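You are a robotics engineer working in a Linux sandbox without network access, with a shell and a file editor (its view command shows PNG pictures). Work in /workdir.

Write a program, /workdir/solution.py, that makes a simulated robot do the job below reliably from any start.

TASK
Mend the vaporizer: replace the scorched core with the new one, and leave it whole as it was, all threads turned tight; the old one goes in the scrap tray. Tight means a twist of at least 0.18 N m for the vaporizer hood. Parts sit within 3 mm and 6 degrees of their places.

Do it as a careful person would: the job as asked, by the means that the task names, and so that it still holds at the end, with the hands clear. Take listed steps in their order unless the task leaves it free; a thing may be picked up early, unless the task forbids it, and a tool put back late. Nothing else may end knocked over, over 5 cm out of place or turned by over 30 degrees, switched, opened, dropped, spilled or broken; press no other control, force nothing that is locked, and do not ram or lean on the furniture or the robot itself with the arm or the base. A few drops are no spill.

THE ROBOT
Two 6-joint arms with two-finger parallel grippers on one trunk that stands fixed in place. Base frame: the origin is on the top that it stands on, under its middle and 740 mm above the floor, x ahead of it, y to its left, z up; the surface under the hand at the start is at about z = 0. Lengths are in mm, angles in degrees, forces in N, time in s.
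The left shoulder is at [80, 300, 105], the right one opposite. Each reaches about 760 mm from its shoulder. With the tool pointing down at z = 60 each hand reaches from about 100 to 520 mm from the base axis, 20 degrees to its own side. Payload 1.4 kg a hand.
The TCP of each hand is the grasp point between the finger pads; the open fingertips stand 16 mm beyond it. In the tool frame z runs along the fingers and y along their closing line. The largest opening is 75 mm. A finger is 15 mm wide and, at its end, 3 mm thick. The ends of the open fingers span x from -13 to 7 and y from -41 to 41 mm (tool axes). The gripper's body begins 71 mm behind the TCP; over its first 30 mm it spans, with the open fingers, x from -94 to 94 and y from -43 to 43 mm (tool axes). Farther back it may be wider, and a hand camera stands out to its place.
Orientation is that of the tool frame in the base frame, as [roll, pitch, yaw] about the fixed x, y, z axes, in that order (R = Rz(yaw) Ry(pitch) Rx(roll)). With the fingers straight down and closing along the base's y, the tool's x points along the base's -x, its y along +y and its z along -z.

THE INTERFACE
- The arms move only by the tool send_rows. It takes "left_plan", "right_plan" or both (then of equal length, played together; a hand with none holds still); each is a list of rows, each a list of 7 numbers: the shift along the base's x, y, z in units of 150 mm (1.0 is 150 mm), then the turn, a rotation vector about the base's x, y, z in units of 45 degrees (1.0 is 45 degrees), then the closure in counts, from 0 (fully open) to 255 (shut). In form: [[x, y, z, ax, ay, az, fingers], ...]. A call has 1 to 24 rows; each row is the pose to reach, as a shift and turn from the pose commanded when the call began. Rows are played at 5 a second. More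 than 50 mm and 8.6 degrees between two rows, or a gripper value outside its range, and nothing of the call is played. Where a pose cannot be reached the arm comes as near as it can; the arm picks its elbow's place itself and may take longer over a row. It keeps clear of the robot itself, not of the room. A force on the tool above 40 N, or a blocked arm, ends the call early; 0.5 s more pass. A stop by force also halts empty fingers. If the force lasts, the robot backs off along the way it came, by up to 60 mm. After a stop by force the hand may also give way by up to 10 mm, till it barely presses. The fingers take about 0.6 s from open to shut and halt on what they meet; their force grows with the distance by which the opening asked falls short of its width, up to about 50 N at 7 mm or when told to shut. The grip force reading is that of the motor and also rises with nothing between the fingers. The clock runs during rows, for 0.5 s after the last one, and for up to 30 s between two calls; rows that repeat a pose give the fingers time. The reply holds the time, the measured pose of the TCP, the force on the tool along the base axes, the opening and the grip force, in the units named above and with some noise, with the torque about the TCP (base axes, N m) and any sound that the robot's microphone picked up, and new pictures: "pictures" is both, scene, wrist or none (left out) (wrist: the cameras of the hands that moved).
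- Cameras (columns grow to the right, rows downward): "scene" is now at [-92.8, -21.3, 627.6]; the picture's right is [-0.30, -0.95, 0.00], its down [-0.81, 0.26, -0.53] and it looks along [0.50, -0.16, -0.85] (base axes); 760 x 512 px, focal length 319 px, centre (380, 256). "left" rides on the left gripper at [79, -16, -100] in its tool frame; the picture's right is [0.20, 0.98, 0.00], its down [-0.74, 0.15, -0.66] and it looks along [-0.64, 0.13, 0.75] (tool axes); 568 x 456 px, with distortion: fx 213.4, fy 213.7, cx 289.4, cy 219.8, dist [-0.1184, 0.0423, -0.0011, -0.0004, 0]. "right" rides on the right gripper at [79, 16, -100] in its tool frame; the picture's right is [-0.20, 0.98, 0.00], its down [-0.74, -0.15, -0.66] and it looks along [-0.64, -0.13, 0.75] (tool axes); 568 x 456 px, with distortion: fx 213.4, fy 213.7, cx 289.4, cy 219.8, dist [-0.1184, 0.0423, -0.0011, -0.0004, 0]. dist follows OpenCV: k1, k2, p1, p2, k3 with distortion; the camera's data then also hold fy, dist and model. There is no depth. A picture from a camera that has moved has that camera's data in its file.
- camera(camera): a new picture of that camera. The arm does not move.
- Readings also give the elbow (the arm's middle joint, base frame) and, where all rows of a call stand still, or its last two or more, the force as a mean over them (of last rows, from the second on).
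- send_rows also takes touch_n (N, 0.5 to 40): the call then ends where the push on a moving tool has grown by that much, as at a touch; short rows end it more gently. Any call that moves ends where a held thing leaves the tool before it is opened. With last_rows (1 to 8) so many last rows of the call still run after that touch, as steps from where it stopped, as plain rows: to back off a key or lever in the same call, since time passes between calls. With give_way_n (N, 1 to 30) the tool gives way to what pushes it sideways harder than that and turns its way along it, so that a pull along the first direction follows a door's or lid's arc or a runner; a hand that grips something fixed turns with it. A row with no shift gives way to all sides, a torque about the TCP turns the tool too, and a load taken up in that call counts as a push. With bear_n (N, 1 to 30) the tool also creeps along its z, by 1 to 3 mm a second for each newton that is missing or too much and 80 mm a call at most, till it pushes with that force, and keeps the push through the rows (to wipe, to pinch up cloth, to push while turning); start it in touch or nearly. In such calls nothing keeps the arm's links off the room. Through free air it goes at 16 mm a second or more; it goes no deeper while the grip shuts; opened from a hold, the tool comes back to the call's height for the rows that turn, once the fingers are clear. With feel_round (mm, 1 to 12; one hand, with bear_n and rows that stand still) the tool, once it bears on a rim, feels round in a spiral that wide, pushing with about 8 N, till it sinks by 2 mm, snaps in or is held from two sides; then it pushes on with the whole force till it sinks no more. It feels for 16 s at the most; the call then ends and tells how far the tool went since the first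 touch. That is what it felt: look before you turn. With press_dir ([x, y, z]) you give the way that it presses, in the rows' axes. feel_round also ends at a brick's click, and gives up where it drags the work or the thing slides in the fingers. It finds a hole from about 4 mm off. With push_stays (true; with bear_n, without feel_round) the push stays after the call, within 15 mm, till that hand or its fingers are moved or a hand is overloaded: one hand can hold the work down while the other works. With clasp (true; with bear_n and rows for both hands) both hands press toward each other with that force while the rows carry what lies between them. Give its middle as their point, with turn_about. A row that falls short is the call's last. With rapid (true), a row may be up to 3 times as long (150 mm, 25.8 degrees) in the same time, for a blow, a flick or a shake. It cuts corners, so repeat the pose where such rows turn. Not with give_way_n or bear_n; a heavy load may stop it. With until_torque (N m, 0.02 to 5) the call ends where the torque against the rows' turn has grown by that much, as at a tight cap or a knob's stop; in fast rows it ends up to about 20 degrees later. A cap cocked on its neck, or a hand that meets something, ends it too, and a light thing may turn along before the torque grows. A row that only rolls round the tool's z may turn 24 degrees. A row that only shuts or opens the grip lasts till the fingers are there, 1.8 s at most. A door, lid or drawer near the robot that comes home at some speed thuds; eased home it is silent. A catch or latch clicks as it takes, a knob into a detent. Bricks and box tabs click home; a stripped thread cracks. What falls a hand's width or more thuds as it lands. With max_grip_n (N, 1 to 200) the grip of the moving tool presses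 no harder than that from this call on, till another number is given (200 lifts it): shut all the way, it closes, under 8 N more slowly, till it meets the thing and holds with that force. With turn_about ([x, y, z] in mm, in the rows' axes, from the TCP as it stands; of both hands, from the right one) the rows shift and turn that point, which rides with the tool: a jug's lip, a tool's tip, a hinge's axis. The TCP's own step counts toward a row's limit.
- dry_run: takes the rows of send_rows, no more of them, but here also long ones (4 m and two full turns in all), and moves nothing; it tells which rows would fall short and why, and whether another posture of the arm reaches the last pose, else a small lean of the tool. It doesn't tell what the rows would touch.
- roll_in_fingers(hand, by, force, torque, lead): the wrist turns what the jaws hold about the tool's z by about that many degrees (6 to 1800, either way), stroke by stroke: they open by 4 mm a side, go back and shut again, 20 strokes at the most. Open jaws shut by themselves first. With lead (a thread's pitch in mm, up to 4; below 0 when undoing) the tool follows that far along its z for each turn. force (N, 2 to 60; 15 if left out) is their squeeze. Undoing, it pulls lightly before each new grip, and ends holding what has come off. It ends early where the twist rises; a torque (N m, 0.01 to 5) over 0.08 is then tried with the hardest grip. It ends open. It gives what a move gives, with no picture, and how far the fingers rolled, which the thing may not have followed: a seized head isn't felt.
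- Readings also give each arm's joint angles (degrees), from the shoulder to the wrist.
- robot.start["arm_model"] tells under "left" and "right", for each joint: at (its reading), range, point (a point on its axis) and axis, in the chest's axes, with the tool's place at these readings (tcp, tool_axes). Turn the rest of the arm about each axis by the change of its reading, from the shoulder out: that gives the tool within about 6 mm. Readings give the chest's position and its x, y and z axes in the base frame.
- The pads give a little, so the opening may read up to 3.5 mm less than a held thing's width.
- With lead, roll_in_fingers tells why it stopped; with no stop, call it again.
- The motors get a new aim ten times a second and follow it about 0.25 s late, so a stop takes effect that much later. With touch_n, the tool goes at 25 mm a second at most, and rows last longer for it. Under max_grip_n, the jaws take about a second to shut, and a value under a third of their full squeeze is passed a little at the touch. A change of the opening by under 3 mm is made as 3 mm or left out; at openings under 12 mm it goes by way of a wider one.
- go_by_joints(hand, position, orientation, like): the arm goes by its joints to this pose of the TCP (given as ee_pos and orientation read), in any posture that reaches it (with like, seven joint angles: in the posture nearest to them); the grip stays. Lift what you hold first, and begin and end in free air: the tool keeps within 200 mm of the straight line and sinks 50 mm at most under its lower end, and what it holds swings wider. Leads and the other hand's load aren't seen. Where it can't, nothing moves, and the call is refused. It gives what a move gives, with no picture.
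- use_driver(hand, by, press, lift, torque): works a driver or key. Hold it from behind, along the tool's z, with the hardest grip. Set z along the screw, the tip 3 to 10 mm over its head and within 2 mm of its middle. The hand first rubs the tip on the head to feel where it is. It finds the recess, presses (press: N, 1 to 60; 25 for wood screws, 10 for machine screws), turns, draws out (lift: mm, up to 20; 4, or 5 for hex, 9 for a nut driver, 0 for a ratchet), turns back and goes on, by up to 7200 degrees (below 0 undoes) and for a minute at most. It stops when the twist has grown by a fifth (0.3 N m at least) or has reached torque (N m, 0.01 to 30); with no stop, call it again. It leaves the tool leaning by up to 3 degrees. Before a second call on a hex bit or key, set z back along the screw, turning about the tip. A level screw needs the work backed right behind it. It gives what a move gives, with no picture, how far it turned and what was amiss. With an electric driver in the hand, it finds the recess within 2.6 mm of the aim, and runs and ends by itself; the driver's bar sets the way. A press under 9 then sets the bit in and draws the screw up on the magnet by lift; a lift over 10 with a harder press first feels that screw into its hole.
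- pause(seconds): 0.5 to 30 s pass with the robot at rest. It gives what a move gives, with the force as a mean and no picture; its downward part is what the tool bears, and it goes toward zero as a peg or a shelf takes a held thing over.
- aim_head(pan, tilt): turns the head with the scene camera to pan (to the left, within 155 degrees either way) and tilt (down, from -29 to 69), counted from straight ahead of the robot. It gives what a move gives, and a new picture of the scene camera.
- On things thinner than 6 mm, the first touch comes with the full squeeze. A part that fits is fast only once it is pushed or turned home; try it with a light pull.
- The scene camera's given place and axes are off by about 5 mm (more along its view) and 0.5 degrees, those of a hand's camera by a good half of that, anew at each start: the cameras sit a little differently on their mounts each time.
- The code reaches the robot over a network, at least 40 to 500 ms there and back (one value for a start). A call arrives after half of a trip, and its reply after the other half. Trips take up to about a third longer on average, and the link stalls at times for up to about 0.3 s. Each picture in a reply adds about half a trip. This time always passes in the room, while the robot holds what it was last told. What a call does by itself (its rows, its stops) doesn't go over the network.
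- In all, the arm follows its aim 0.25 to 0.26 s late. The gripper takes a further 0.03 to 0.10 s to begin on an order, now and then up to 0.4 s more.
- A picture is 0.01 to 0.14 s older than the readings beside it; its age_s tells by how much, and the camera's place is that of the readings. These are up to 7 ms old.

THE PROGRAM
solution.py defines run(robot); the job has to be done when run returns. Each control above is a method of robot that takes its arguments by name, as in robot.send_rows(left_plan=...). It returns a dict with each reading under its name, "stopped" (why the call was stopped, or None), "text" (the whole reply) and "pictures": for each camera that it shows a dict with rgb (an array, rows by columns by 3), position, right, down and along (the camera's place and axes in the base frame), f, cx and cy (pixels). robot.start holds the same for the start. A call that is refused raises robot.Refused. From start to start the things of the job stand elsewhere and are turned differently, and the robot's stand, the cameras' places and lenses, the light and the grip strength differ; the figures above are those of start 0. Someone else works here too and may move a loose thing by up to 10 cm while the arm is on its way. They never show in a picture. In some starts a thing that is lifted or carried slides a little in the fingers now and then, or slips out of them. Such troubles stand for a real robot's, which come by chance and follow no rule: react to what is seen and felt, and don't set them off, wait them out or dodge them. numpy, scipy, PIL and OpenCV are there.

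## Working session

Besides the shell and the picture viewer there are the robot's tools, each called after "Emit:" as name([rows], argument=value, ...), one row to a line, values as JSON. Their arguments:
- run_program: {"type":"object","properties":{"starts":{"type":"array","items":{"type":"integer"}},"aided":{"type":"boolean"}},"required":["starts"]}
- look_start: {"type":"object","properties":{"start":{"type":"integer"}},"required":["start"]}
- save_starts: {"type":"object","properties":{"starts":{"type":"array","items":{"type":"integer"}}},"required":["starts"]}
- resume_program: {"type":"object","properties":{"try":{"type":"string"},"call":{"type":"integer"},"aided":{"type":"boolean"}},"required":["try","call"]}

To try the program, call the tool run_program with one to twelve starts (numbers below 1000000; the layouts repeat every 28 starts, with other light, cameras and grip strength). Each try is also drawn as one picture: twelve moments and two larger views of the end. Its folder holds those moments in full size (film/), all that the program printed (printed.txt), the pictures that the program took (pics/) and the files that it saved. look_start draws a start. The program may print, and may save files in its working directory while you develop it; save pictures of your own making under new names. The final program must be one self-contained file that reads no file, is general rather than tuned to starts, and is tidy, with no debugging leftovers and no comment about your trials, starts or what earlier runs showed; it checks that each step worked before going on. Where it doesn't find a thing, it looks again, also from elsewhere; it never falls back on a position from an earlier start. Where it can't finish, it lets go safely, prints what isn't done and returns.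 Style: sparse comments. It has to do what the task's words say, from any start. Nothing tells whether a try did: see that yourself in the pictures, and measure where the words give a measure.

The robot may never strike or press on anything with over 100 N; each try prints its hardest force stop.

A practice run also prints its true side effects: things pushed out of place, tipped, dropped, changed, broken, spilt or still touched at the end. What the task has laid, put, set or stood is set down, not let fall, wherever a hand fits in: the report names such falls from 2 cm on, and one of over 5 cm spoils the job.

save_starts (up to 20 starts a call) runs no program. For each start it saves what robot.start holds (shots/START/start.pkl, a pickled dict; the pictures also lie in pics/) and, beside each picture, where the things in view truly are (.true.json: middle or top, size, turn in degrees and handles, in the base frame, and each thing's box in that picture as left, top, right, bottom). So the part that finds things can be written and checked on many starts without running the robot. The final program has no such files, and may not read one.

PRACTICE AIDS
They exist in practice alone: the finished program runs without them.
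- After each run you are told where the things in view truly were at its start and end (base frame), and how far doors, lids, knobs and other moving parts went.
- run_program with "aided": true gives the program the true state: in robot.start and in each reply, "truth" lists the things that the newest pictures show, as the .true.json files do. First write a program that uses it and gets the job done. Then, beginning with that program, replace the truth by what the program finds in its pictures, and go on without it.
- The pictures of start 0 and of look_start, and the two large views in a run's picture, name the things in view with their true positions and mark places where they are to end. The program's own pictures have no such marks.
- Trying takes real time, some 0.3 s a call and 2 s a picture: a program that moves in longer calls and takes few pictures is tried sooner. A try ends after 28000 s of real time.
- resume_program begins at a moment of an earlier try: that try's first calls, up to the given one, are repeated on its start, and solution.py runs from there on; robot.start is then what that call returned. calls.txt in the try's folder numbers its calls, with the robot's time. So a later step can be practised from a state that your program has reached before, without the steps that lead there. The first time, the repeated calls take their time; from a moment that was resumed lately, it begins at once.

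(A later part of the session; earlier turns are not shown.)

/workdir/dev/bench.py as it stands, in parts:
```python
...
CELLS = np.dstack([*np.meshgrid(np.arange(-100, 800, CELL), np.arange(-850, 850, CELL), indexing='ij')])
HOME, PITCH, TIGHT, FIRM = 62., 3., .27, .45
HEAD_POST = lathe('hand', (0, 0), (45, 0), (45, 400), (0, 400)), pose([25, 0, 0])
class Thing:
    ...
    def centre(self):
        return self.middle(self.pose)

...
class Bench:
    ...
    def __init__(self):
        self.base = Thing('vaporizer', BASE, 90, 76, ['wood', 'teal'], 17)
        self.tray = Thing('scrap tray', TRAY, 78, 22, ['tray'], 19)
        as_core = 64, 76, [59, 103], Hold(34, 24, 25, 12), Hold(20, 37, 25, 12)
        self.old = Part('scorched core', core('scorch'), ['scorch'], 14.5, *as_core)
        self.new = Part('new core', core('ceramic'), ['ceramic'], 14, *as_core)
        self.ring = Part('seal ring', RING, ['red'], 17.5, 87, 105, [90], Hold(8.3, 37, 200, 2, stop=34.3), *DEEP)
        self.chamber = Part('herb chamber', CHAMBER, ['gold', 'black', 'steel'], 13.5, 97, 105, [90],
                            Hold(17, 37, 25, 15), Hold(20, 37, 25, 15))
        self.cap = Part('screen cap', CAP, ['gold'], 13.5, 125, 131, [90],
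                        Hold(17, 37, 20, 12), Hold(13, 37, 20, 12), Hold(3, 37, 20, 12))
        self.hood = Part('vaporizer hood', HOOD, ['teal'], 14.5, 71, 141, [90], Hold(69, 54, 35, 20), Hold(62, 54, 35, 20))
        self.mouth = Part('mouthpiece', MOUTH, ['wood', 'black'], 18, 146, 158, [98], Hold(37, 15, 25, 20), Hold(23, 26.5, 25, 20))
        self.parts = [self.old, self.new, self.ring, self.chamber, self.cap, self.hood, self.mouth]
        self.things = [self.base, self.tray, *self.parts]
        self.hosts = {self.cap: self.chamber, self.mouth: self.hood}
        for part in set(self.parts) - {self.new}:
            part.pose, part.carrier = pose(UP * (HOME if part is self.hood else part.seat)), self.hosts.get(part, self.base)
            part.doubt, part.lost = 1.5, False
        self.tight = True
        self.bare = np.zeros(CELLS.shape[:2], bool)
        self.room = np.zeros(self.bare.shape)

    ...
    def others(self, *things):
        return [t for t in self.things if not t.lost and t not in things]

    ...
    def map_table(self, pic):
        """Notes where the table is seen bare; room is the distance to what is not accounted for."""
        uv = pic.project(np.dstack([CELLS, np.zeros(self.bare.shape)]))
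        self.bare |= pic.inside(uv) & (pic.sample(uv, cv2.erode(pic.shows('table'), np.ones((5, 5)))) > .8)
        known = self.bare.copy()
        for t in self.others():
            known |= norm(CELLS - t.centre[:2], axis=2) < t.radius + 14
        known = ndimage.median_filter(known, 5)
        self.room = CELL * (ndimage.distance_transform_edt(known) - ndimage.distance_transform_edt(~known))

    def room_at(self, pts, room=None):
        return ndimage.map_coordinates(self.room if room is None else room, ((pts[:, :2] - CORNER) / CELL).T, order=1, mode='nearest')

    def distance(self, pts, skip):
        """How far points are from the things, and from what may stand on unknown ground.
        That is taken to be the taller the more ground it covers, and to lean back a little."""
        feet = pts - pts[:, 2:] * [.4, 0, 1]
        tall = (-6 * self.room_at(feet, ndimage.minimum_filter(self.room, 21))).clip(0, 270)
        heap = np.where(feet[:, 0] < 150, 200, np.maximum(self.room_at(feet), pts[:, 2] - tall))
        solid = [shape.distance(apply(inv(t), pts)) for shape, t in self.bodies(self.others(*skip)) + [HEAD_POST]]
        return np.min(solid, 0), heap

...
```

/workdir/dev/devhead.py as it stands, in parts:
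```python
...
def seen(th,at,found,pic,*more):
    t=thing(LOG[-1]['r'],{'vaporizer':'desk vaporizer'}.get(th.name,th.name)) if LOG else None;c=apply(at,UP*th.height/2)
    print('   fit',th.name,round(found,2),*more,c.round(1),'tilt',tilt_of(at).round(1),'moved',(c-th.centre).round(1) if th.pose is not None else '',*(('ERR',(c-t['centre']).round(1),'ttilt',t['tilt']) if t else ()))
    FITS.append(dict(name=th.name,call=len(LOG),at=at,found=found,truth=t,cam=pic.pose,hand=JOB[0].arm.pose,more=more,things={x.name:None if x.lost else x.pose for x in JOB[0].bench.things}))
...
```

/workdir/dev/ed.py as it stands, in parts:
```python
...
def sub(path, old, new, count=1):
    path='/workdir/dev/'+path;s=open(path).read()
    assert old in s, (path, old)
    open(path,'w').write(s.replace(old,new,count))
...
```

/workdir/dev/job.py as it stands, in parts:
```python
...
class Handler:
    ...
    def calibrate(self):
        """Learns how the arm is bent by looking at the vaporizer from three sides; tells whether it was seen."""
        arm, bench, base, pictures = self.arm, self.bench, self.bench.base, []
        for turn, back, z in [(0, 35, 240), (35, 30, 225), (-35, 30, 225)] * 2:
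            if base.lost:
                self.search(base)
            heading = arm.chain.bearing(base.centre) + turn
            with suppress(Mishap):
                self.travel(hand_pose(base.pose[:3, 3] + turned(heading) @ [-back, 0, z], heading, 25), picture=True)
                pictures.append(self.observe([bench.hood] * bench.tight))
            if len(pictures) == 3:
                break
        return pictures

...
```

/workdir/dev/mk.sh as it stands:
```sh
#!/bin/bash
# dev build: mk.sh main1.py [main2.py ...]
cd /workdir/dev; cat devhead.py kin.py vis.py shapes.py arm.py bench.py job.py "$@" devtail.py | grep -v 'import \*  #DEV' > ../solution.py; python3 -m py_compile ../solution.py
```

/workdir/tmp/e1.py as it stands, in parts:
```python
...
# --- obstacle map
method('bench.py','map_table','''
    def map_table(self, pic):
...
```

```bash
cd /workdir/dev; cat arm.py kin.py devhead.py devtail.py offl.py ed.py show.sh crop.py
```

```text
from shapes import *  #DEV
from contextlib import suppress
from scipy.spatial.distance import cdist

ROW_UNITS = np.array([150., 150, 150, 45, 45, 45])
LINK_MASSES = [(1, 80, 240, 1.3), (2, 200, 420, 1.), (3, 350, 390, .45), (4, 335, 350, .4), (5, 320, 280, .7)]
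LINK_BALLS = [(0, 60, 50, 50), *[(1, 80, z, 45) for z in (105, 170, 235, 300, 369)],
              *[(2, x, 429, 42) for x in (140, 200, 260, 325)], (3, 360, 365, 45)]
SHOULDER_BALLS = [(0, 80, z, 46) for z in (25, 65, 103)] + [(1, 80, z, 26) for z in range(140, 370, 30)]
# How far each joint trails its command, and where it rests, in degrees.
DRAG = np.array([.2, .33, .45, .3, .27, .28])
DROOP = np.array([0, -.03, .1, .02, 0, 0])


class Trouble(Exception):
    """The job cannot go on."""


class Mishap(Trouble):
    """A step went wrong and may be tried again."""


class OutOfReach(Trouble):
    """This arm cannot get at a part."""


class Slipped(Mishap):
    """The grip has gone slack."""


class Arm:
    """One arm, with a running estimate of how its true pose differs from its readings."""

    def __init__(self, robot, side):
        self.robot, self.side, self.chain, self.shape = robot, side, Chain(side), HandShape(side)
        self.q, self.play, self.closure, self.unsure, self.wary = None, 0., 0., .5, 0.
        self.state, self.cov = np.zeros(36), np.eye(36)
        self.take(robot.start)
        self.cmd = self.read.copy()
        self.mount, self.mounted = inv(self.read) @ Picture(robot.start['pictures'][side]).pose, False

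    def take(self, reply):
        self.reply = reply
        get = lambda name: np.array(reply[f'{self.side}_{name}'], float)
        self.read = pose(get('ee_pos'), Rot.from_euler('xyz', get('orientation'), degrees=True).as_matrix())
        self.width, self.force, self.twist = float(get('width')), float(get('finger_force')), get('torque')[2]
        joints = get('joint angles')[[0, 1, 3, 4, 5, 6]]
        q = self.chain.ik(self.read, joints)
        self.follow(joints if q is None else q)
        self.pose = moved(self.read, self.error(self.q))

    def follow(self, q):
        if self.q is not None:
            self.play = np.clip(self.play - (q[0] - self.q[0]) / .17, -1, 1)
            keep = np.ones(len(self.state))
            keep[3:12] = np.exp(-.03 - np.abs(q - self.q).max() / 25)
            self.state, self.cov = self.state * keep, self.cov * np.outer(keep, keep) + np.diag(1 - keep ** 2)
        self.q = q

    def error_terms(self, q):
        """The usual error of the reading, and its growth with each unknown: passing errors,
        joint zeros, sag under the arm's weight, play in the first joint and the lengths of the links."""
        frames, (t, j) = self.chain.frames(q), self.chain.jacobian(q)
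        load = np.zeros(6)
        for link, x, z, mass in LINK_MASSES:
            centre = apply(frames[link], [x, self.chain.foot[1], z])
            for i, f in enumerate(frames[:link + 1]):
                lever, axis = centre - apply(f, self.chain.points[i]), f[:3, :3] @ self.chain.axes[i]
                load[i] += .00981 * mass * (axis[1] * lever[0] - axis[0] * lever[1])
        shift = np.eye(6)[:, :3]
        terms = np.c_[0 * shift, j * .06, shift * .25, j * [.7, .7, .7, 1.5, 1.5, 1.5],
                      (j * load)[:, 1:5] * [.2, .2, .6, .6], j[:, 4] * np.tanh(load[4] / .05) * .3,
                      j[:, 0] * self.play * .06, np.kron(np.diag([.5, .3]), t[:3, :3]), shift * 1.5, shift @ frames[2][:3, :3]]
        return j @ (load * [0, .08, .08, .3, 0, 0]) + j[:, 0] * self.play * .16, terms

    def error(self, q):
        usual, terms = self.error_terms(q)
        return usual + terms @ self.state

    def joints_for(self, target, seed=None, margin=.7):
        q = self.chain.ik(target, seed)
        if q is not None:
            q = self.chain.ik(moved(target, -self.error(q)), q)
        if q is not None and min(*(q - Q_LO), *(Q_HI - q), self.shoulder_gap(q) / 3) > margin:
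            return q

    def balls(self, q, width, load=(), links=LINK_BALLS):
        frames, hand = self.chain.frames(q), np.vstack([self.shape.balls(width), *load])
        tool = moved(frames[-1] @ self.chain.tool, self.error(q) if links is LINK_BALLS else [])
        links = [[*apply(frames[i], [x, self.chain.foot[1], z]), r] for i, x, z, r in links]
        return np.vstack([np.c_[apply(tool, hand[:, :3]), hand[:, 3]], links])

    def shoulder_gap(self, q):
        hand, own = np.split(self.balls(q, 50, links=SHOULDER_BALLS), [-len(SHOULDER_BALLS)])
        return (cdist(hand[:, :3], own[:, :3]) - hand[:, 3:] - own[:, 3]).min() - self.wary

    def send(self, commands, picture=False, **options):
        """Plays commanded poses; tells whether they ran to their end."""
        for i in range(0, len(commands), 24):
            part = commands[i:i + 24]
            rows = [[*map(float, gap(self.cmd, t) / ROW_UNITS), float(self.closure)] for t in part]
            extra = {'pictures': 'wrist'} if picture and i + 24 >= len(commands) else {}
            try:
                reply = self.robot.send_rows(**{self.side + '_plan': rows}, **extra, **options)
            except self.robot.Refused as refusal:
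                raise Mishap(refusal) from refusal
            self.take(reply)
            self.cmd = part[-1]
            if reply['stopped'] or 'out of reach' in reply['text']:
                self.cmd, self.unsure = self.read.copy(), .9
            note(self)  #DEV
            if 'left the tool' in (reply['stopped'] or ''):
                raise Slipped(reply['stopped'])
            if reply['stopped'] and 'until_torque' not in options:
                raise Mishap(reply['stopped'])
            if reply['stopped']:
                return False
            if norm(gap(self.cmd, part[-1])[:3]) > 8:
                self.wary = min(self.wary + 8, 24)
                raise Mishap(f'the {self.side} arm fell short')
        return True

    def drive(self, path, rest=1, **options):
        """Goes through joint positions, leading each joint by its friction."""
        commands, last, held = [self.cmd], self.q, self.chain.ik(self.cmd, self.q)
        lead = np.zeros(6) if held is None else (held - last + DROOP).clip(-DRAG, DRAG)
        for q in path:
            lead, last = (lead + 5 * (q - last)).clip(-DRAG, DRAG), q
            commands += between(commands[-1], self.chain.fk(q + lead - DROOP), 48, 8.4)
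        return self.send(commands[1:] + commands[-1:] * rest, **options)

    def fly(self, path, **options):
        """Drives through free air. Where the arm comes to rest tells what it is commanded to, which a stop leaves open."""
        self.drive(path, **options)
        if len(path) > 2:
            print('   resid', round(self.unsure, 2), gap(self.chain.fk(path[-1]), self.read))  #DEV
            self.cmd = moved(self.cmd, self.unsure * gap(self.chain.fk(path[-1]), self.read).clip(-8, 8))
            self.unsure = max(.15, self.unsure / (1 + self.unsure))

    def move(self, *targets, step=15., turn=7., **options):
        """Goes through true poses in straight lines."""
        path = [self.q]
        for a, b in zip((self.pose, *targets), targets):
            for t in between(a, b, step, turn):
                path.append(self.joints_for(t, path[-1]))
                if path[-1] is None:
                    raise Mishap(f'the {self.side} arm cannot reach {t[:3, 3].round()}')
        return self.drive(path[1:], **options)

    def settle(self, target, across, down, hover=10.):
        """Comes down to a pose. Short moves are lost in the friction, so a miss is tried again from above."""
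        aim = target
        for slack in (1, 1, 1.15, 1.3, 1.5, 2):
            self.move(raised(aim, hover), raised(aim, hover), aim, step=9)
            miss = gap(self.pose, target)[:3]
            if norm(miss / [across, across, down]) < slack or abs(miss[2]) > 5:
                return
            aim = moved(target, (gap(target, aim)[:3] + .5 * miss).clip(-2, 2))

    def set_width(self, width, **options):
        self.closure = 255 * (1 - np.clip(width, 0, 75) / 75)
        with suppress(Slipped):
            self.send([self.cmd] * 3, **options)

    def relax(self):
        self.send(between(self.cmd, self.read, 4, 3))

    def picture(self):
        if self.side not in self.reply['pictures']:
            self.send([self.cmd], picture=True)
        pic = Picture(self.reply['pictures'][self.side])
        pic.pose, pic.hand = self.pose @ self.mount, self.shape.bodies(self.pose, self.width)
        return pic

    def find_mount(self):
        """Finds where the camera sits from how it sees the fingers."""
        pic = self.picture()
        pic.pose, pic.ground = self.mount, 'room'
        motion, found, _ = pic.fit(self.shape.bodies(pose(), self.width), [], self.mount[:3, 3], [3, 3, 3, .35, .35, .35])
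        print('   mount', found, (inv(motion) @ self.mount)[:3, 3])  #DEV
        if found > .6:
            self.mount, self.mounted = inv(motion) @ self.mount, True

    def sight(self, site, bodies, others, doubt):
        """Corrects the estimate of the arm from bodies that stand on the table at the site,
        which may have shifted and turned by about doubt. Gives the site's new pose."""
        pic, pivot = self.picture(), site[:3, 3] + [0, 0, 80]
        carry = np.eye(6)
        carry[:3, 3:] = np.radians(np.cross(np.eye(3), pivot - self.pose[:3, 3]).T)
        h = -carry @ self.error_terms(self.q)[1]
        h[[0, 1, 5], [0, 1, 2]] = 1
        cov = self.cov.copy()
        cov[[0, 1, 2], [0, 1, 2]] += np.square([doubt, doubt, .7 * doubt])
        spread = h @ cov @ h.T + np.diag([.15, .15, .15, .1, .1, .1]) ** 2
        motion, found, info = pic.fit(bodies, pic.hand + others, pivot, np.linalg.cholesky(spread))
        seen = np.r_[apply(motion, pivot) - pivot, rotvec(motion)]
        print('   sight', round(found, 2), seen, 'sd', np.sqrt(np.diag(spread)))  #DEV
        if found < .5:
            return None
        gain = cov @ h.T @ inv(spread)
        self.state = self.state + gain @ seen
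        self.cov = cov - gain @ (spread - inv(inv(spread) + info)) @ gain.T
        site = moved(site, [*self.state[:2], 0, 0, 0, self.state[2]])
        self.state[:3] = 0
        self.pose = moved(self.read, self.error(self.q))
        return site
import numpy as np
from numpy.linalg import inv, norm
from scipy.spatial.transform import Rotation as Rot

Q_REF = np.array([0., 0, 90, 90, 90, 0])
Q_LO = np.array([-148., -88, 2, -88, 2, -118])
Q_HI = np.array([173., 118, 175, 88, 178, 118])
UP = np.array([0., 0, 1])


def rot(v):
    """Matrix of a rotation vector in degrees."""
    v = np.radians(np.asarray(v, float))
    a = np.sqrt(v @ v)
    if a < 1e-12:
        return np.eye(3)
    x, y, z = v / a
    k = np.array([[0, -z, y], [z, 0, -x], [-y, x, 0]])
    return np.eye(3) + np.sin(a) * k + (1 - np.cos(a)) * k @ k


def rotvec(m):
    return Rot.from_matrix(m[:3, :3]).as_rotvec(degrees=True)


def pose(p=(0, 0, 0), r=None):
    t = np.eye(4)
    t[:3, 3] = p
    if r is not None:
        t[:3, :3] = r
    return t


def apply(t, pts):
    return np.asarray(pts, float) @ t[:3, :3].T + t[:3, 3]


def gap(a, b):
    """Shift and turn that lead from pose a to pose b."""
    return np.r_[b[:3, 3] - a[:3, 3], rotvec(b[:3, :3] @ a[:3, :3].T)]


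def moved(t, d):
    d = np.r_[d, np.zeros(6 - len(d))]
    return pose(t[:3, 3] + d[:3], rot(d[3:]) @ t[:3, :3])


def between(a, b, step, turn):
    d = gap(a, b)
    n = int(max(norm(d[:3]) / step, norm(d[3:]) / turn)) + 1
    return [moved(a, d * i / n) for i in range(1, n + 1)]


def raised(t, by):
    return moved(t, by * UP)


def azimuth(v):
    return np.degrees(np.arctan2(v[1], v[0]))


def wrap(angle):
    return (angle + 180) % 360 - 180


def tilt_of(t):
    return np.degrees(np.arccos(np.clip(t[2, 2], -1, 1)))


def heading_of(t):
    return wrap(azimuth(t[:3, 1]) - 90)


def turned(heading, tilt=0):
    return rot([0, 0, heading]) @ rot([0, tilt, 0])


def hand_pose(p, heading, lean):
    """The tool with its fingertips round p, leaning from straight down toward the heading."""
    return pose(p, turned(heading, 180 - lean)) @ pose([1, 0, -9])


class Chain:
    def __init__(self, side):
        s = 1 if side == 'left' else -1
        y = 300. * s
        self.points = np.array([[60, y, 64.1], [80, y, 105], [80, y, 369], [325, y, 429], [364.5, y, 355], [325, y, 319.7]])
        self.axes = np.array([[0, 0, -s], [0, 1, 0], [0, 1, 0], [0, 1, 0], [s, 0, 0], [0, 0, s]], float)
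        self.tool = pose([281, y, 188.74], np.diag([-1., 1, -1]))
        self.foot = self.points[0, :2]

    def frames(self, q):
        t, out = np.eye(4), []
        for p, a, d in zip(self.points, self.axes, q - Q_REF):
            r = rot(a * d)
            t = t @ pose(p - r @ p, r)
            out.append(t)
        return out

    def fk(self, q):
        return self.frames(q)[-1] @ self.tool

    def jacobian(self, q):
        fr = self.frames(q)
        t = fr[-1] @ self.tool
        a = np.array([f[:3, :3] @ x for f, x in zip(fr, self.axes)])
        p = np.array([apply(f, x) for f, x in zip(fr, self.points)])
        return t, np.vstack([np.radians(np.cross(a, t[:3, 3] - p)).T, a.T])

    def bearing(self, p):
        return azimuth(p[:2] - self.foot)

    def ik(self, t, q=None):
        if q is None:
            q = np.array([self.bearing(t[:3, 3]) * self.axes[0, 2], 15, 90, 55, 90, 0.])
        for _ in range(40):
            now, j = self.jacobian(q)
            e = gap(now, t)
            if np.abs(e).max() < 0.005:
                return q
            d = np.linalg.solve(j.T @ j + 1e-4 * np.eye(6), j.T @ e)
            q = q + d * min(1, 20 / np.abs(d).max())
        return None
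def tr(a,*names):
    for t in a.reply.get("truth",[]):
        if any(n in t["name"] for n in names) and "centre" in t: print("      T",t["name"],t["centre"],t["yaw"],t["tilt"],t["foot_top_z"])
import pickle, contextlib, traceback, time, zlib
import numpy as np
np.set_printoptions(precision=2, suppress=True, linewidth=220)
LOG=[];TAG=[''];JOB=[];TRUTH={};FITS=[]
def thing(r,n):
    for t in r.get('truth',[]):
        if t['name']==n: return t
def _truth(r):
    if r.get('pictures'):
        for t in r.get('truth',[]):
            o=TRUTH.get(t['name'])
            if o and 'centre' in t and t['name'] in('desk vaporizer','scrap tray','leaflet') and np.abs(np.subtract(o['centre'],t['centre'])).max()>4: print('MOVED',t['name'],o['centre'],t['centre'],o['yaw'],t['yaw'])
            TRUTH[t['name']]=t
def note(a):
    r=a.reply;_truth(r);j=JOB[0] if JOB else None
    LOG.append(dict(h=a.side, r=r, cmd=a.cmd, pose=a.pose, mount=a.mount, tag=TAG[0], held=j and j.held and j.held.name, things=j and {t.name:t.pose for t in j.bench.things},snap=j and snap(j)))
    extra=[l for l in r['text'].split('\n') if not l.startswith(('left_','right_','time','chest','head','left joints','right joints'))]
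    print(len(LOG),TAG[0],a.pose[:3,3].round(1),'lag',gap(a.cmd,a.read)[[0,1,2,5]].round(1),'F',r[a.side+'_ft_force'],'Mz',a.twist,'w',a.width,r[a.side+'_finger_force'],*extra)
def note_scene(r):
    _truth(r);LOG.append(dict(h='scene',r=r,tag=TAG[0],snap=snap(JOB[0])));print(len(LOG),'scene')
def seen(th,at,found,pic,*more):
    t=thing(LOG[-1]['r'],{'vaporizer':'desk vaporizer'}.get(th.name,th.name)) if LOG else None;c=apply(at,UP*th.height/2)
    print('   fit',th.name,round(found,2),*more,c.round(1),'tilt',tilt_of(at).round(1),'moved',(c-th.centre).round(1) if th.pose is not None else '',*(('ERR',(c-t['centre']).round(1),'ttilt',t['tilt']) if t else ()))
    FITS.append(dict(name=th.name,call=len(LOG),at=at,found=found,truth=t,cam=pic.pose,hand=JOB[0].arm.pose,more=more,things={x.name:None if x.lost else x.pose for x in JOB[0].bench.things}))
def snap(j):
    return zlib.compress(pickle.dumps(([{k:v for k,v in a.__dict__.items() if k not in('robot','chain','shape','reply')} for a in j.arms],j.arms.index(j.arm),j.held and j.held.name,(j.in_hand,j.hold and tuple(j.hold),j.bench.tight),{t.name:(t.pose,t.carrier and t.carrier.name,t.doubt,t.lost) for t in j.bench.things},j.bench.bare,j.bench.room.astype(np.int16))))
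def restore(robot,run,call):
    start,L=pickle.load(open(f'/workdir/runs/{run}/log.pkl','rb'));l=L[call-1]
    class R: pass
    r=R();r.start=start;j=Job(r);j.robot=robot;JOB.append(j);by={t.name:t for t in j.bench.things};by[None]=None
    for x in [dict(r=start)]+L[:call]: _truth(x['r'])
    if l.get('snap'):
        arms,k,held,j.in_hand,things,j.bench.bare,room=pickle.loads(zlib.decompress(l['snap']));j.bench.room=room*1.
        if isinstance(j.in_hand,tuple): j.in_hand,j.hold,j.bench.tight=j.in_hand[0],j.in_hand[1] and Hold(*j.in_hand[1]),(j.in_hand+(False,))[2]
        for a,d in zip(j.arms,arms): a.__dict__.update(d)
        j.arm,j.held=j.arms[k],by[held]
        for n,(p,c,d,*lost) in things.items(): by[n].pose,by[n].carrier,by[n].doubt,by[n].lost=p,by[c],d,bool(lost and lost[0])
    for a in j.arms: a.robot=robot;a.reply=l['r']
    return j,l
_run = run
def run(robot):
    _truth(robot.start)
    with open('out.txt','w') as f, contextlib.redirect_stdout(f):
        try: _run(robot)
        except Exception: traceback.print_exc(file=f)
    pickle.dump((robot.start,LOG),open('log.pkl','wb'));pickle.dump(FITS,open('fits.pkl','wb'))
    L=open('out.txt').readlines()
    print('cpu',round(time.process_time()),*[l.strip().replace('MISHAP ','').replace('the ','').split('hand): ')[-1].split(';')[0].split('. Not')[0][:70]+' |' for l in L if l.startswith(('MISHAP','MOVED','RETRY','WIGGLE','DONE','Stopped','DROP'))][-9:],L[-1][-160:] if not L[-1][0].isdigit() and 'resid' not in L[-1] else '')
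# offline helpers
from util import *
import bench,job
from job import *
exec(open('/workdir/dev/devhead.py').read().split('def restore')[0].split('def note(a)')[0])
exec('def restore'+open('/workdir/dev/devhead.py').read().split('def restore')[1].replace("pickle.load(open(f'/workdir/runs/{run}/log.pkl','rb'))","cached(run)"))
import functools
cached=functools.lru_cache(1)(load)
LAST={}
def _seen(th,at,found,pic,*more): LAST.update(at=at,merit=found,more=more)
bench.seen=_seen
TN={'vaporizer':'desk vaporizer'}
def at_call(run,call):
    j,l=restore(None,run,call);JOB.clear();pic=None
    if l['h']=='scene': pic=j.scene_picture(l['r'])
    elif l['h'] in l['r']['pictures']: pic=[a for a in j.arms if a.side==l['h']][0].picture()
    return j,l,pic
import re
def sub(path, old, new, count=1):
    path='/workdir/dev/'+path;s=open(path).read()
    assert old in s, (path, old)
    open(path,'w').write(s.replace(old,new,count))
def method(path, name, new):
    path='/workdir/dev/'+path;s=open(path).read()
    m=re.search(r'^    def %s\(.*?(?=^    def |^    @|^\S|\Z)'%name, s, re.S|re.M)
    assert m, name
    body=m.group(0);tail=body[len(body.rstrip('\n')):]
    open(path,'w').write(s[:m.start()]+(new.strip('\n')+tail if new else '')+s[m.end():])
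#!/bin/bash
# show.sh RUN [from] [n]
grep -v 'sight\|travel\|^  File\|^    [a-z~^ ]' /workdir/runs/$1/out.txt | sed 's/F \[[^]]*\] //; s/np.float64//g; s/  */ /g' | cut -c1-130 | awk -v a=${2:-1} '$1+0>=a && $1~/^[0-9]+$/{on=1} on' | head -${3:-60}
# crop.py half k RUN:call,call ...
from util import *
half,k=int(sys.argv[1]),float(sys.argv[2]);ims=[];lab=[]
for a in sys.argv[3:]:
    run,calls=a.split(':');s,L=load(run)
    for i in map(int,calls.split(',')):
        r=L[i-1]['r']
        for h,d in r['pictures'].items():
            p=Picture(d);ims.append(overlay(p,[],k=k,box=(apply(readT(r,h),[0,0,25]),half) if half and h!='scene' else None));lab.append(f'{run}:{i}')
montage(ims,max(1,1500//max(i.shape[1] for i in ims)),labels=lab)
```

```bash
cd /workdir/dev; cat vis.py
```

```text
from functools import cached_property

import cv2
from scipy import ndimage
from scipy.spatial import ConvexHull
from kin import *  #DEV

# The usual tone of each surface, and how much it varies.
COLOURS = {
    'table': ((5., -.15, -.13), (.35, .09, .09)), 'wood': ((4.3, .35, -.45), (.5, .1, .18)),
    'plate': ((5., .01, -.07), (.6, .09, .09)), 'teal': ((4.15, -1.35, -.08), (.6, .25, .09)),
    'black': ((3.9, -.06, -.04), (.5, .1, .1)), 'ceramic': ((5.33, -.01, -.06), (.35, .09, .09)),
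    'steel': ((4.75, -.03, -.07), (.7, .1, .09)), 'red': ((4.54, .73, -.92), (.4, .09, .2)),
    'gold': ((4.47, .19, -1.1), (.6, .09, .3)), 'scorch': ((4.16, .33, -.55), (.6, .09, .16)),
    'tray': ((4.4, 1.05, -.22), (.4, .2, .12)), 'hand': ((4.2, -.05, -.03), (.4, .09, .09)),
    'blind': ((4.2, -.05, -.03), (.6, .09, .09)), 'room': ((5.1, -.06, -.06), (.3, .3, .3)),
}
STUFF = {name: i for i, name in enumerate(COLOURS)}
BOUNDS = np.array([(.9, .1, .09), (1, .22, .45), (.9, .09, .1), (1.3, .75, .25), (.8, .3, .3), (.7, .08, .1), (1.1, .2, .15), (1, .17, .6),
                   (1, .17, .75), (1.1, .16, .35), (1, .45, .35), (1, .25, .3), (9, 9, 9), (9, 9, 9)])
TONES, VARIES = np.array(list(COLOURS.values())).transpose(1, 0, 2)


def tone(rgb):
    """Log brightness and two log colour ratios."""
    x = np.log(np.asarray(rgb, np.float32) + 20)
    return np.stack([x.mean(-1), x[..., 0] - x[..., 1], x[..., 2] - x[..., 1]], -1)


def likeness(tones, stuff):
    """From 1 to 0, how well tones suit a surface."""
    return 1 / (1 + ((((tones - TONES[stuff]) / BOUNDS[stuff]) ** 2).sum(-1)) ** 3)


def unit(v):
    return v / (norm(v, axis=-1, keepdims=True) + 1e-12)


def box_distance(beyond):
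    return norm(beyond.clip(0), axis=1) + beyond.max(1).clip(None, 0)


class Lathe:
    """A solid of revolution: (radius, height, surface up to the next point) round its section."""

    def __init__(self, *profile):
        self.rz = np.array([p[:2] for p in profile], float)
        self.stuff = np.array([STUFF[p[2]] for p in profile[:-1]])
        self.radius, self.height = self.rz.max(0)

    def distance(self, p):
        return box_distance(np.c_[norm(p[:, :2], axis=1) - self.radius, np.maximum(-p[:, 2], p[:, 2] - self.height)])

    def hit(self, o, d):
        (r0, z0), (r1, z1) = self.rz[:-1].T[:, :, None], self.rz[1:].T[:, :, None]
        dd, od, oo = (d[:, :2] ** 2).sum(1), d[:, :2] @ o[:2], o[:2] @ o[:2]
        with np.errstate(all='ignore'):
            t = (z0 - o[2]) / d[:, 2]
            r = np.sqrt(oo + 2 * od * t + dd * t * t)
            best = np.where((z0 == z1) & ((r - r0) * (r - r1) <= 0) & (t > 0), t, np.inf)
            k = (r1 - r0) / (z1 - z0)
            u, v = r0 + k * (o[2] - z0), k * d[:, 2]
            a, b = dd - v * v, od - u * v
            root = np.sqrt(b * b - a * (oo - u * u))
            for t in ((-b - root) / a, (-b + root) / a):
                z = o[2] + t * d[:, 2]
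                best = np.where(((z - z0) * (z - z1) < 0) & (t > 0) & (t < best), t, best)
        face = best.argmin(0)
        return best.min(0), face, self.stuff[face]

    def outline(self, eye, step):
        pts, tans = [], []
        for r, z in np.unique(self.rz[self.rz[:, 0] > 1], axis=0):
            a = np.linspace(0, 2 * np.pi, max(8, int(2 * np.pi * r / step)), endpoint=False)
            pts.append(np.c_[r * np.cos(a), r * np.sin(a), z + 0 * a])
            tans.append(np.c_[-np.sin(a), np.cos(a), 0 * a])
        far, toward = np.hypot(*eye[:2]) + 1e-6, np.arctan2(eye[1], eye[0])
        for (r0, z0), (r1, z1) in zip(self.rz, self.rz[1:]):
            c = 2 if z0 == z1 else (r0 + (r1 - r0) / (z1 - z0) * (eye[2] - z0)) / far
            if abs(c) < 1:
                n = int(np.hypot(r1 - r0, z1 - z0) / step) + 1
                for a in toward + np.arccos(c) * np.array([1, -1]):
                    p, q = (np.array([r * np.cos(a), r * np.sin(a), z]) for r, z in ((r0, z0), (r1, z1)))
                    pts.append(p + np.outer((np.arange(n) + .5) / n, q - p))
                    tans.append(np.tile(unit(q - p), (n, 1)))
        return np.vstack(pts), np.vstack(tans)


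class Convex:
    def __init__(self, corners, stuff):
        self.hull, self.stuff = ConvexHull(corners), STUFF[stuff]
        self.planes = self.hull.equations

    def hit(self, o, d):
        slope = self.planes[:, :3] @ d.T
        with np.errstate(all='ignore'):
            t = -(self.planes[:, :3] @ o + self.planes[:, 3])[:, None] / slope
        enter, leave = np.where(slope < 0, t, -np.inf).max(0), np.where(slope >= 0, t, np.inf).min(0)
        return np.where((enter < leave) & (enter > 0), enter, np.inf), np.zeros(len(d), int), np.full(len(d), self.stuff)

    def edges(self, eye):
        front = self.planes[:, :3] @ eye + self.planes[:, 3] > 0
        return [self.hull.points[np.delete(self.hull.simplices[i], k)]
                for i, k in zip(*np.nonzero(front[:, None] & ~front[self.hull.neighbors]))]

    def outline(self, eye, step):
        pts, tans = [np.zeros((0, 3))], [np.zeros((0, 3))]
        for p, q in self.edges(eye):
            n = int(norm(q - p) / step / 1.5) + 1
            pts.append(p + np.outer((np.arange(n) + .5) / n, q - p))
            tans.append(np.tile(unit(q - p), (n, 1)))
        return np.vstack(pts), np.vstack(tans)


class Slab(Convex):
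    """A box about the z axis whose edges are rounded."""

    def __init__(self, half_x, half_y, low, high, bevel, stuff):
        self.middle, self.bevel, self.stuff = np.array([0, 0, (low + high) / 2]), bevel, STUFF[stuff]
        self.half = np.array([half_x, half_y, (high - low) / 2]) - bevel
        n = np.mgrid[-2:3, -2:3, -2:3].reshape(3, -1).T
        n = unit(n[(np.abs(n).max(1) == 2) & (np.abs(n).min(1) != 1)].astype(float))
        self.planes = np.c_[n, -(np.abs(n) @ self.half + bevel + n @ self.middle)]

    def distance(self, p):
        return box_distance(np.abs(p - self.middle) - self.half) - self.bevel

    def edges(self, eye):
        out = []
        for k in range(3):
            across = [i for i in range(3) if i != k]
            for sign in np.array([[1, 1], [1, -1], [-1, 1], [-1, -1]]):
                corner = self.middle[across] + sign * self.half[across]
                v = eye[across] - corner
                for way in (1, -1):
                    a = np.arctan2(v[1], v[0]) + way * np.arccos(min(1, self.bevel / np.hypot(*v)))
                    n = np.array([np.cos(a), np.sin(a)])
                    if (n * sign >= 0).all():
                        ends = np.zeros((2, 3))
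                        ends[:, across] = corner + self.bevel * n
                        ends[:, k] = self.middle[k] + self.half[k] * np.array([-1, 1])
                        out.append(ends)
        return out


class Balls:
    """Spheres (x, y, z, radius) that hide what lies behind them."""

    def __init__(self, balls):
        self.balls = balls

    def hit(self, o, d):
        centres = self.balls[:, :3] - o
        along = centres @ d.T
        struck = (along > 0) & ((centres ** 2).sum(1)[:, None] - along ** 2 < self.balls[:, 3:] ** 2)
        return np.where(struck, along, np.inf).min(0), np.zeros(len(d), int), np.full(len(d), STUFF['blind'])


class Picture:
    def __init__(self, data):
        self.rgb = np.asarray(data['rgb'], np.float32)
        self.f = np.array([data['f'], data.get('fy', data['f'])])
        self.c = np.array([data['cx'], data['cy']]) - .5
        self.dist = np.asarray(data.get('dist', np.zeros(5)), float)
        axes = Rot.from_matrix(np.c_[data['right'], data['down'], data['along']]).as_matrix()
        self.pose = pose(data['position'], axes)
        self.size = np.array(self.rgb.shape[1::-1])
        self.ground, self.hand = 'table', []

    @cached_property
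    def tones(self):
        """The tone of each pixel, balanced on the green of the table."""
        t = tone(cv2.GaussianBlur(self.rgb, (0, 0), .8))
        green, warm = -(t[..., 1] + t[..., 2]) / 2, (t[..., 1] - t[..., 2]) / 2
        table = t[(t[..., 0] > 4.1) & (green > .08) & (green < .22) & (np.abs(warm) < .2)]
        return t + np.float32(TONES[STUFF['table']] - np.median(table, 0)) if len(table) > 500 else t

    def shows(self, stuff):
        return np.float32(likeness(self.tones, STUFF[stuff]))

    def bend(self, xy):
        k1, k2, p1, p2, k3 = self.dist
        x, y = xy[..., 0], xy[..., 1]
        r = x * x + y * y
        skew = np.stack([2 * p1 * x * y + p2 * (r + 2 * x * x), p1 * (r + 2 * y * y) + 2 * p2 * x * y], -1)
        return (1 + r * (k1 + r * (k2 + r * k3)))[..., None], skew

    def project(self, pts):
        p = apply(inv(self.pose), pts)
        xy = np.clip(p[..., :2] / np.maximum(p[..., 2:], 1e-3), -20, 20)
        gain, skew = self.bend(xy)
        return (xy * gain + skew) * self.f + self.c

    def rays(self, uv):
        xy = seen = (np.asarray(uv, float) - self.c) / self.f
        for _ in range(10):
            gain, skew = self.bend(xy)
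            xy = (seen - skew) / gain
        return unit(np.concatenate([xy, np.ones_like(xy[..., :1])], -1)) @ self.pose[:3, :3].T

    def on_level(self, uv, z):
        d, eye = self.rays(uv), self.pose[:3, 3]
        return eye + d * (z - eye[2]) / np.minimum(d[..., 2:], -1e-3)

    def inside(self, uv, margin=3):
        return ((uv > margin) & (uv < self.size - 1 - margin)).all(-1)

    def sample(self, uv, image=None):
        uv = np.asarray(uv, np.float32)
        return cv2.remap(self.rgb if image is None else image, uv[..., 0], uv[..., 1], cv2.INTER_CUBIC,
                         borderMode=cv2.BORDER_REPLICATE)

    def cast(self, uv, bodies):
        """Distance, body, face and surface that each pixel should show."""
        d, eye = self.rays(uv), self.pose[:3, 3]
        depth, which = np.full(len(d), 1e5), np.full(len(d), -1)
        face, stuff = np.zeros(len(d), int), np.full(len(d), STUFF[self.ground])
        for i, (shape, t) in enumerate(bodies):
            far, f, s = shape.hit(apply(inv(t), eye), d @ inv(t)[:3, :3].T)
            near = far < depth
            depth[near], which[near], face[near], stuff[near] = far[near], i, f[near], s[near]
        return depth, which, face, stuff

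    def contour(self, bodies, others, spacing=2.5):
        """Visible edge points of the bodies: place, pixel, normal and the surfaces on both sides."""
        eye, pts, tans = self.pose[:3, 3], [], []
        for shape, t in bodies:
            p, d = shape.outline(apply(inv(t), eye), spacing * norm(t[:3, 3] - eye) / self.f[0])
            pts.append(apply(t, p))
            tans.append(d @ t[:3, :3].T)
        pts, tans = np.vstack(pts), np.vstack(tans)
        uv = self.project(pts)
        keep = self.inside(uv)
        pts, tans, uv = pts[keep], tans[keep], uv[keep]
        normal = unit(self.project(pts + .05 * tans) - uv)[:, ::-1] * [1, -1]
        depth, which, face, stuff = (x.reshape(2, -1) for x in
                                     self.cast(np.vstack([uv - 1.2 * normal, uv + 1.2 * normal]), bodies + others))
        keep = (which[0] != which[1]) | (face[0] != face[1])
        keep &= (stuff != STUFF['blind']).all(0) & ((which < len(bodies)) | (stuff != STUFF['hand'])).all(0)
        keep &= (stuff != STUFF['hand']).any(0)
        keep[keep] = self.cast(uv[keep], bodies + others)[0] > norm(pts[keep] - eye, axis=1) - 2.5
        return pts[keep], uv[keep], normal[keep], stuff.T[keep]

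    def agreement(self, bodies, others):
        """How far the bodies' pixels have their colours, how far they lack those of what lies behind,
        and how far the pixels round them have these."""
        eye = self.pose[:3, 3]
        corners = np.vstack([self.project(apply(t, s.outline(apply(inv(t), eye), 10)[0])) for s, t in bodies])
        low, high = corners.min(0).clip(-self.size), np.minimum(corners.max(0), 2 * self.size)
        margin = 3 + (high - low) / 8
        uv = np.dstack(np.meshgrid(*np.linspace(low - margin, high + margin, 40).T))
        tones, uv = self.sample(uv, self.tones).reshape(-1, 3), uv.reshape(-1, 2)
        (near, which, _, stuff), (far, _, _, behind) = self.cast(uv, bodies), self.cast(uv, others)
        own = self.inside(uv) & (near < far)
        rim = ndimage.binary_dilation(which.reshape(40, 40) >= 0, iterations=5).ravel() & (which < 0)
        if not own.any() or not rim.any():
            return 0., 0., 0.
        usual = np.where(self.inside(uv) & (behind < STUFF['hand']), likeness(tones, behind), .5)
        unlike = 1 - np.max([likeness(tones, s) for s in np.unique(stuff[own])], 0)
        return likeness(tones, stuff)[own].mean(), 1 - usual[own].mean(), np.maximum(usual, .6 * unlike)[rim].mean()

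    def edge_profiles(self, uv, normal, stuff, reach):
        """Along each normal, in half pixels: the contrast, how clearly it peaks, and how well the colours beside it suit."""
        s = np.arange(-2 * reach - 4, 2 * reach + 5) / 2
        line = uv[:, None] + s[:, None] * normal[:, None]
        side = (normal[:, ::-1] * [1, -1])[:, None]
        rgb = (self.sample(line - side) + self.sample(line) + self.sample(line + side)).clip(0, 765) / 3
        step = norm(rgb[:, 6:-2] + rgb[:, 5:-3] - rgb[:, 3:-5] - rgb[:, 2:-6], axis=2) / 3
        t = tone(rgb)
        seen = t[:, 8:] - t[:, :-8]
        want = (TONES[stuff[:, 1]] - TONES[stuff[:, 0]])[:, None]
        scale = np.hypot(VARIES[stuff[:, 0]], VARIES[stuff[:, 1]])[:, None]
        seen, want = seen / scale, want / scale
        power = (want ** 2).sum(2)
        share = ((seen * want).sum(2) / (power + 1e-6)).clip(.6, 1.5)
        miss = ((seen - share[..., None] * want) ** 2).sum(2) / (1 + .03 * power)
        peak = np.pad((step[:, 1:-1] >= step[:, :-2]) & (step[:, 1:-1] > step[:, 2:]), ((0, 0), (1, 1)))
        clear = peak * step ** 2 / (step ** 2 + (3 + .03 * rgb[:, 4:-4].mean(2)) ** 2)
        return step, clear * np.sqrt(step / (cv2.dilate(step, np.ones((1, 13))) + 1e-6)), np.exp(-miss / 2)

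    def evidence(self, bodies, others):
        """The log odds, up to a constant, that the picture shows the bodies just there."""
        _, uv, normal, stuff = self.contour(bodies, others)
        if len(uv) < 12:
            return -np.inf
        clear = (self.edge_profiles(uv, normal, stuff, 4)[1] * np.exp(-.5 * (np.arange(-8, 9) / 1.6) ** 2)).max(1)
        inner = stuff[:, 0] == stuff[:, 1]
        edges, creases = np.average(clear, weights=np.where(inner, .2, 1)), (clear[inner].sum() + 1) / (inner.sum() + 4)
        signs = [edges, creases, min(1, len(uv) / 250), *self.agreement(bodies, others)]
        self.signs = signs  #DEV
        return np.log(np.add(signs, [.05, .05, 0, .05, .05, .05])) @ [13, 3, 4.5, 2.5, 2, 7]

    def fit(self, bodies, others, pivot, spread, search=True):
        """Moves the bodies as one until their edges lie on those of the picture.

        spread: how far they may be off, as shifts and turns about the pivot (six numbers, or a 6 x k matrix).
        Gives the motion, the share of the edges that were found and the information about the six numbers.
        """
        basis = np.asarray(spread, float)
        basis = np.diag(basis)[:, basis > 0] if basis.ndim == 1 else basis
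        x, rng = np.zeros(basis.shape[1]), np.random.default_rng(0)
        motion, found, info = np.eye(4), 0., np.zeros((6, 6))
        for wide in ((1., .25, 0, 0) if search else (0, 0)):
            pts, uv, normal, stuff = self.contour([(s, motion @ t) for s, t in bodies], others, 3.5 if wide else 2.5)
            if len(pts) < 12:
                return motion, 0., np.zeros((6, 6))
            shift = np.stack([((self.project(pts + .01 * e) - uv) * normal).sum(1) / .01 for e in np.eye(3)], 1)
            full = np.c_[shift, np.radians(np.cross(pts - apply(motion, pivot), shift))]
            jac = full @ basis
            reach = int(min(60, 4 + 3 * wide * norm(jac, axis=1).max()))
            step, clear, suits = self.edge_profiles(uv, normal, stuff, reach)
            merit = clear * suits
            dx = best_shift(merit, jac, x, wide, rng) if wide else np.zeros_like(x)
            row, col = np.nonzero(merit > .03)
            a, b, c = step[row, col - 1], step[row, col], step[row, col + 1]
            at, worth = (col + .5 * (a - c) / (a - 2 * b + c)) / 2 - reach, merit[row, col]
            for width in (1.3, 1., .8, .7, .6, .6):
                off = at - jac[row] @ dx
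                w = worth * np.exp(-.5 * (off / width) ** 2)
                total = np.bincount(row, w, len(pts))
                w = w / (total[row] + .15) * EDGE_WEIGHT
                h = (jac[row].T * w) @ jac[row]
                dx = dx + np.linalg.solve(h + np.eye(len(x)), jac[row].T @ (w * off) - x - dx)
            x = x + dx
            motion = moved(pose(pivot), basis @ x) @ pose(-np.asarray(pivot))
            plain = np.where(stuff[:, 0] != stuff[:, 1], 1, .2)
            found, info = (total > .2) @ plain / plain.sum(), (full[row].T * w) @ full[row]
        self.last = pts[row], normal[row], uv[row] + normal[row] * at[:, None], w, stuff[row]  #DEV
        return motion, found, info


EDGE_WEIGHT = .5


def best_shift(merit, jac, x, wide, rng):
    """Random search, from coarse to fine, for the motion that puts most edge points on an edge."""
    rows, middle = np.arange(len(jac))[:, None], merit.shape[1] // 2
    pixels = np.sqrt((jac ** 2).sum(1).mean())
    seeds, radius = np.zeros((1, len(x))), 1.3 * wide
    while True:
        width = max(.8, .22 * radius * pixels)
        half = int(4 * width) + 1
        padded = np.pad(merit, ((0, 0), (half, half)))
        soft = np.max([padded[:, i:i + merit.shape[1]] * np.exp(-.5 * ((i - half) / 2 / width) ** 2)
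                       for i in range(2 * half + 1)], 0)
        soft[:, [0, -1]] = 0
        tries = np.vstack([seeds, seeds[rng.integers(len(seeds), size=250 * len(x))]
                           + radius * rng.standard_normal((250 * len(x), len(x)))])
        cols = np.rint(2 * jac @ tries.T + middle).astype(int).clip(0, merit.shape[1] - 1)
        score = soft[rows, cols].mean(0) - .004 * ((x + tries) ** 2).sum(1)
        seeds = tries[np.argsort(-score)[:20]]
        if radius * pixels < 1.2:
            return seeds[0]
        radius *= .55
```

```bash
cd /workdir/dev; cat > ../tmp/ed1.py <<'E'
from ed import *
sub('bench.py',"['tray'], 19)","['tray'], 23)")
sub('bench.py',"""        for t in self.others():
            known |= norm(CELLS - t.centre[:2], axis=2) < t.radius + 14
""","""        for t in self.things:
            known |= norm(CELLS - t.centre[:2], axis=2) < t.radius + 14
""")
sub('bench.py',"known = self.bare.copy()","known = self.bare | ROBOT_GROUND")
sub('bench.py',"HOME, PITCH,","ROBOT_GROUND = (CELLS[..., 0] < 150) | (norm(np.abs(CELLS) - [60, 300], axis=2) < 150)\nHOME, PITCH,")
sub('bench.py',"heap = np.where(feet[:, 0] < 150, 200, np.maximum(self.room_at(feet), pts[:, 2] - tall))","heap = np.maximum(self.room_at(feet), pts[:, 2] - tall)")
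sub('job.py','from three sides; tells whether it was seen."""','from three sides. Gives the pictures."""')
E
../py ../tmp/ed1.py; cat ../tmp/m.py; cat util.py; grep -n "room" job.py
```

```text
from offl import *
import re
ims=[]
for run in sys.argv[1:]:
    s=int(run.split('start')[1])%28
    lf=[t for t in json.load(open(glob.glob(f'/workdir/shots/{s}/pics/*scene*.true.json')[0]))['things'] if t['name']=='leaflet'][0]
    st,L=cached(run);bare=np.zeros(CELLS.shape[:2],bool);M=[]
    F=pose([*lf['centre'][:2],0],turned(lf['yaw']))
    board=apply(F,[[x,-96+.5*z,z] for x in np.linspace(-210,210,43) for z in np.linspace(0,265,28)])
    for call in range(1,min(len(L),212)+1):
        if not L[call-1]['r']['pictures']: continue
        j,l,pic=at_call(run,call);b=j.bench;b.bare=bare
        if call==1: j.scene_picture(st)
        if pic is not None: b.map_table(pic)
        B=j.arm.balls(j.arm.q,j.arm.width);h=(b.distance(B[:,:3],[])[1]-B[:,3]).min();M.append((call,round(h),round((cdist(B[:,:3],board).min(1)-B[:,3]).min())))
    print(run,'model',sorted(M,key=lambda m:m[1])[:3],'true',sorted(M,key=lambda m:m[2])[:3]);k=2
    im=np.dstack([b.bare*120+(b.room>0)*80]*3).astype(np.uint8);im=cv2.resize(im,None,fx=k,fy=k,interpolation=0)
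    P=lambda p:tuple(int(v) for v in ((np.array(p[:2])-CORNER)/CELL*k+k/2)[::-1])
    cv2.polylines(im,[np.array([P(apply(F,[sx*210,sy*96,0])) for sx,sy in((1,1),(1,-1),(-1,-1),(-1,1))])],True,(255,0,0));ims.append(im[::-1,::-1])
montage(ims,3)
import os;os.environ["OMP_NUM_THREADS"]="1";os.environ["OPENBLAS_NUM_THREADS"]="1"
import sys,pickle,glob,json,cv2,numpy as np
sys.path.insert(0,'/workdir/dev')
from kin import *
np.set_printoptions(precision=2,suppress=True,linewidth=200)
def load(name): return pickle.load(open(glob.glob(f'/workdir/runs/{name}/log.pkl')[0],'rb'))
def montage(ims,cols,path='/workdir/tmp/a.png',labels=None,scale=1):
    h=max(i.shape[0] for i in ims);w=max(i.shape[1] for i in ims);rows=-(-len(ims)//cols)
    o=np.zeros((rows*h,cols*w,3),np.uint8)
    for k,i in enumerate(ims):
        i=np.ascontiguousarray(i).copy()
        if i.ndim==2:i=np.dstack([i]*3)
        if labels: cv2.putText(i,str(labels[k]),(3,14),0,.5,(255,255,0),1,cv2.LINE_AA)
        o[k//cols*h:k//cols*h+i.shape[0],k%cols*w:k%cols*w+i.shape[1]]=i
    if scale!=1:o=cv2.resize(o,None,fx=scale,fy=scale,interpolation=cv2.INTER_AREA if scale<1 else cv2.INTER_CUBIC)
    cv2.imwrite(path,o[...,::-1])
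def thing(r,n):
    for t in r['truth']:
        if t['name']==n: return t
def readT(r,h): return pose(r[h+'_ee_pos'], Rot.from_euler('xyz', r[h+'_orientation'], degrees=True).as_matrix())
def overlay(pic,bodies,others=[],k=2,box=None,gamma=1):
    im=cv2.resize((255*(pic.rgb.clip(0,255)/255)**gamma).astype(np.uint8),None,fx=k,fy=k,interpolation=cv2.INTER_CUBIC)
    if bodies:
      pts,uv,n,st=pic.contour(bodies,others)
      for u in (uv+.5)*k-.5: cv2.circle(im,(int(u[0]*16),int(u[1]*16)),10,(255,0,255),-1,cv2.LINE_AA,4)
    if box is not None:
        c,h=box; c=pic.project(np.array(c,float)) if len(c)==3 else c
        im=cv2.getRectSubPix(im,(int(2*h*k),int(2*h*k)),(float(c[0]*k),float(c[1]*k)))
    return im[::-1,::-1] if pic.dist.any() else im
from shapes import *
HS={h:HandShape(h) for h in('left','right')}
def mount_of(r,h):
    p=Picture(r['pictures'][h]);p.pose=inv(readT(r,h))@p.pose;p.ground='room'
    m,f,_=p.fit(HS[h].bodies(pose(),r[h+'_width']),[],p.pose[:3,3],[2.5,2.5,2.5,.4,.4,.4])
    return inv(m)@p.pose
cv2.setNumThreads(0)
131:        cost = norm(spots[:, :2] - part.centre[:2], axis=1) / 70 + np.exp((part.radius + 45 - bench.room.ravel()) / 14)
135:            cost += ((norm(out, axis=1) - 290) / 110) ** 4 + np.exp((45 - bench.room_at(spots[:, :2] + 60 * unit(out))) / 20)
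141:            raise Trouble(f'there is no room to put the {part.name} down')
591:            raise Trouble('there is no room to turn the hood')
```

```bash
cd /workdir; ls runs | tail -13; time ./py tmp/m.py 029_start128 029_start133 029_start134; cd dev; ./mk.sh
```

```text
028_start4
029_start124
029_start125
029_start126
029_start127
029_start128
029_start129
029_start130
029_start131
029_start132
029_start133
029_start134
029_start135
029_start128 model [(1, 116, 313), (87, 153, 136), (91, 153, 143)] true [(87, 153, 136), (91, 153, 143), (86, 169, 152)]
029_start133 model [(211, 10, -9), (210, 17, -7), (84, 103, 66)] true [(211, 10, -9), (210, 17, -7), (84, 103, 66)]
029_start134 model [(1, -82, 97), (88, 94, 91), (91, 95, 84)] true [(91, 95, 84), (88, 94, 91), (1, -82, 97)]
real	0m7.051s
user	0m6.660s
sys	0m0.384s
```

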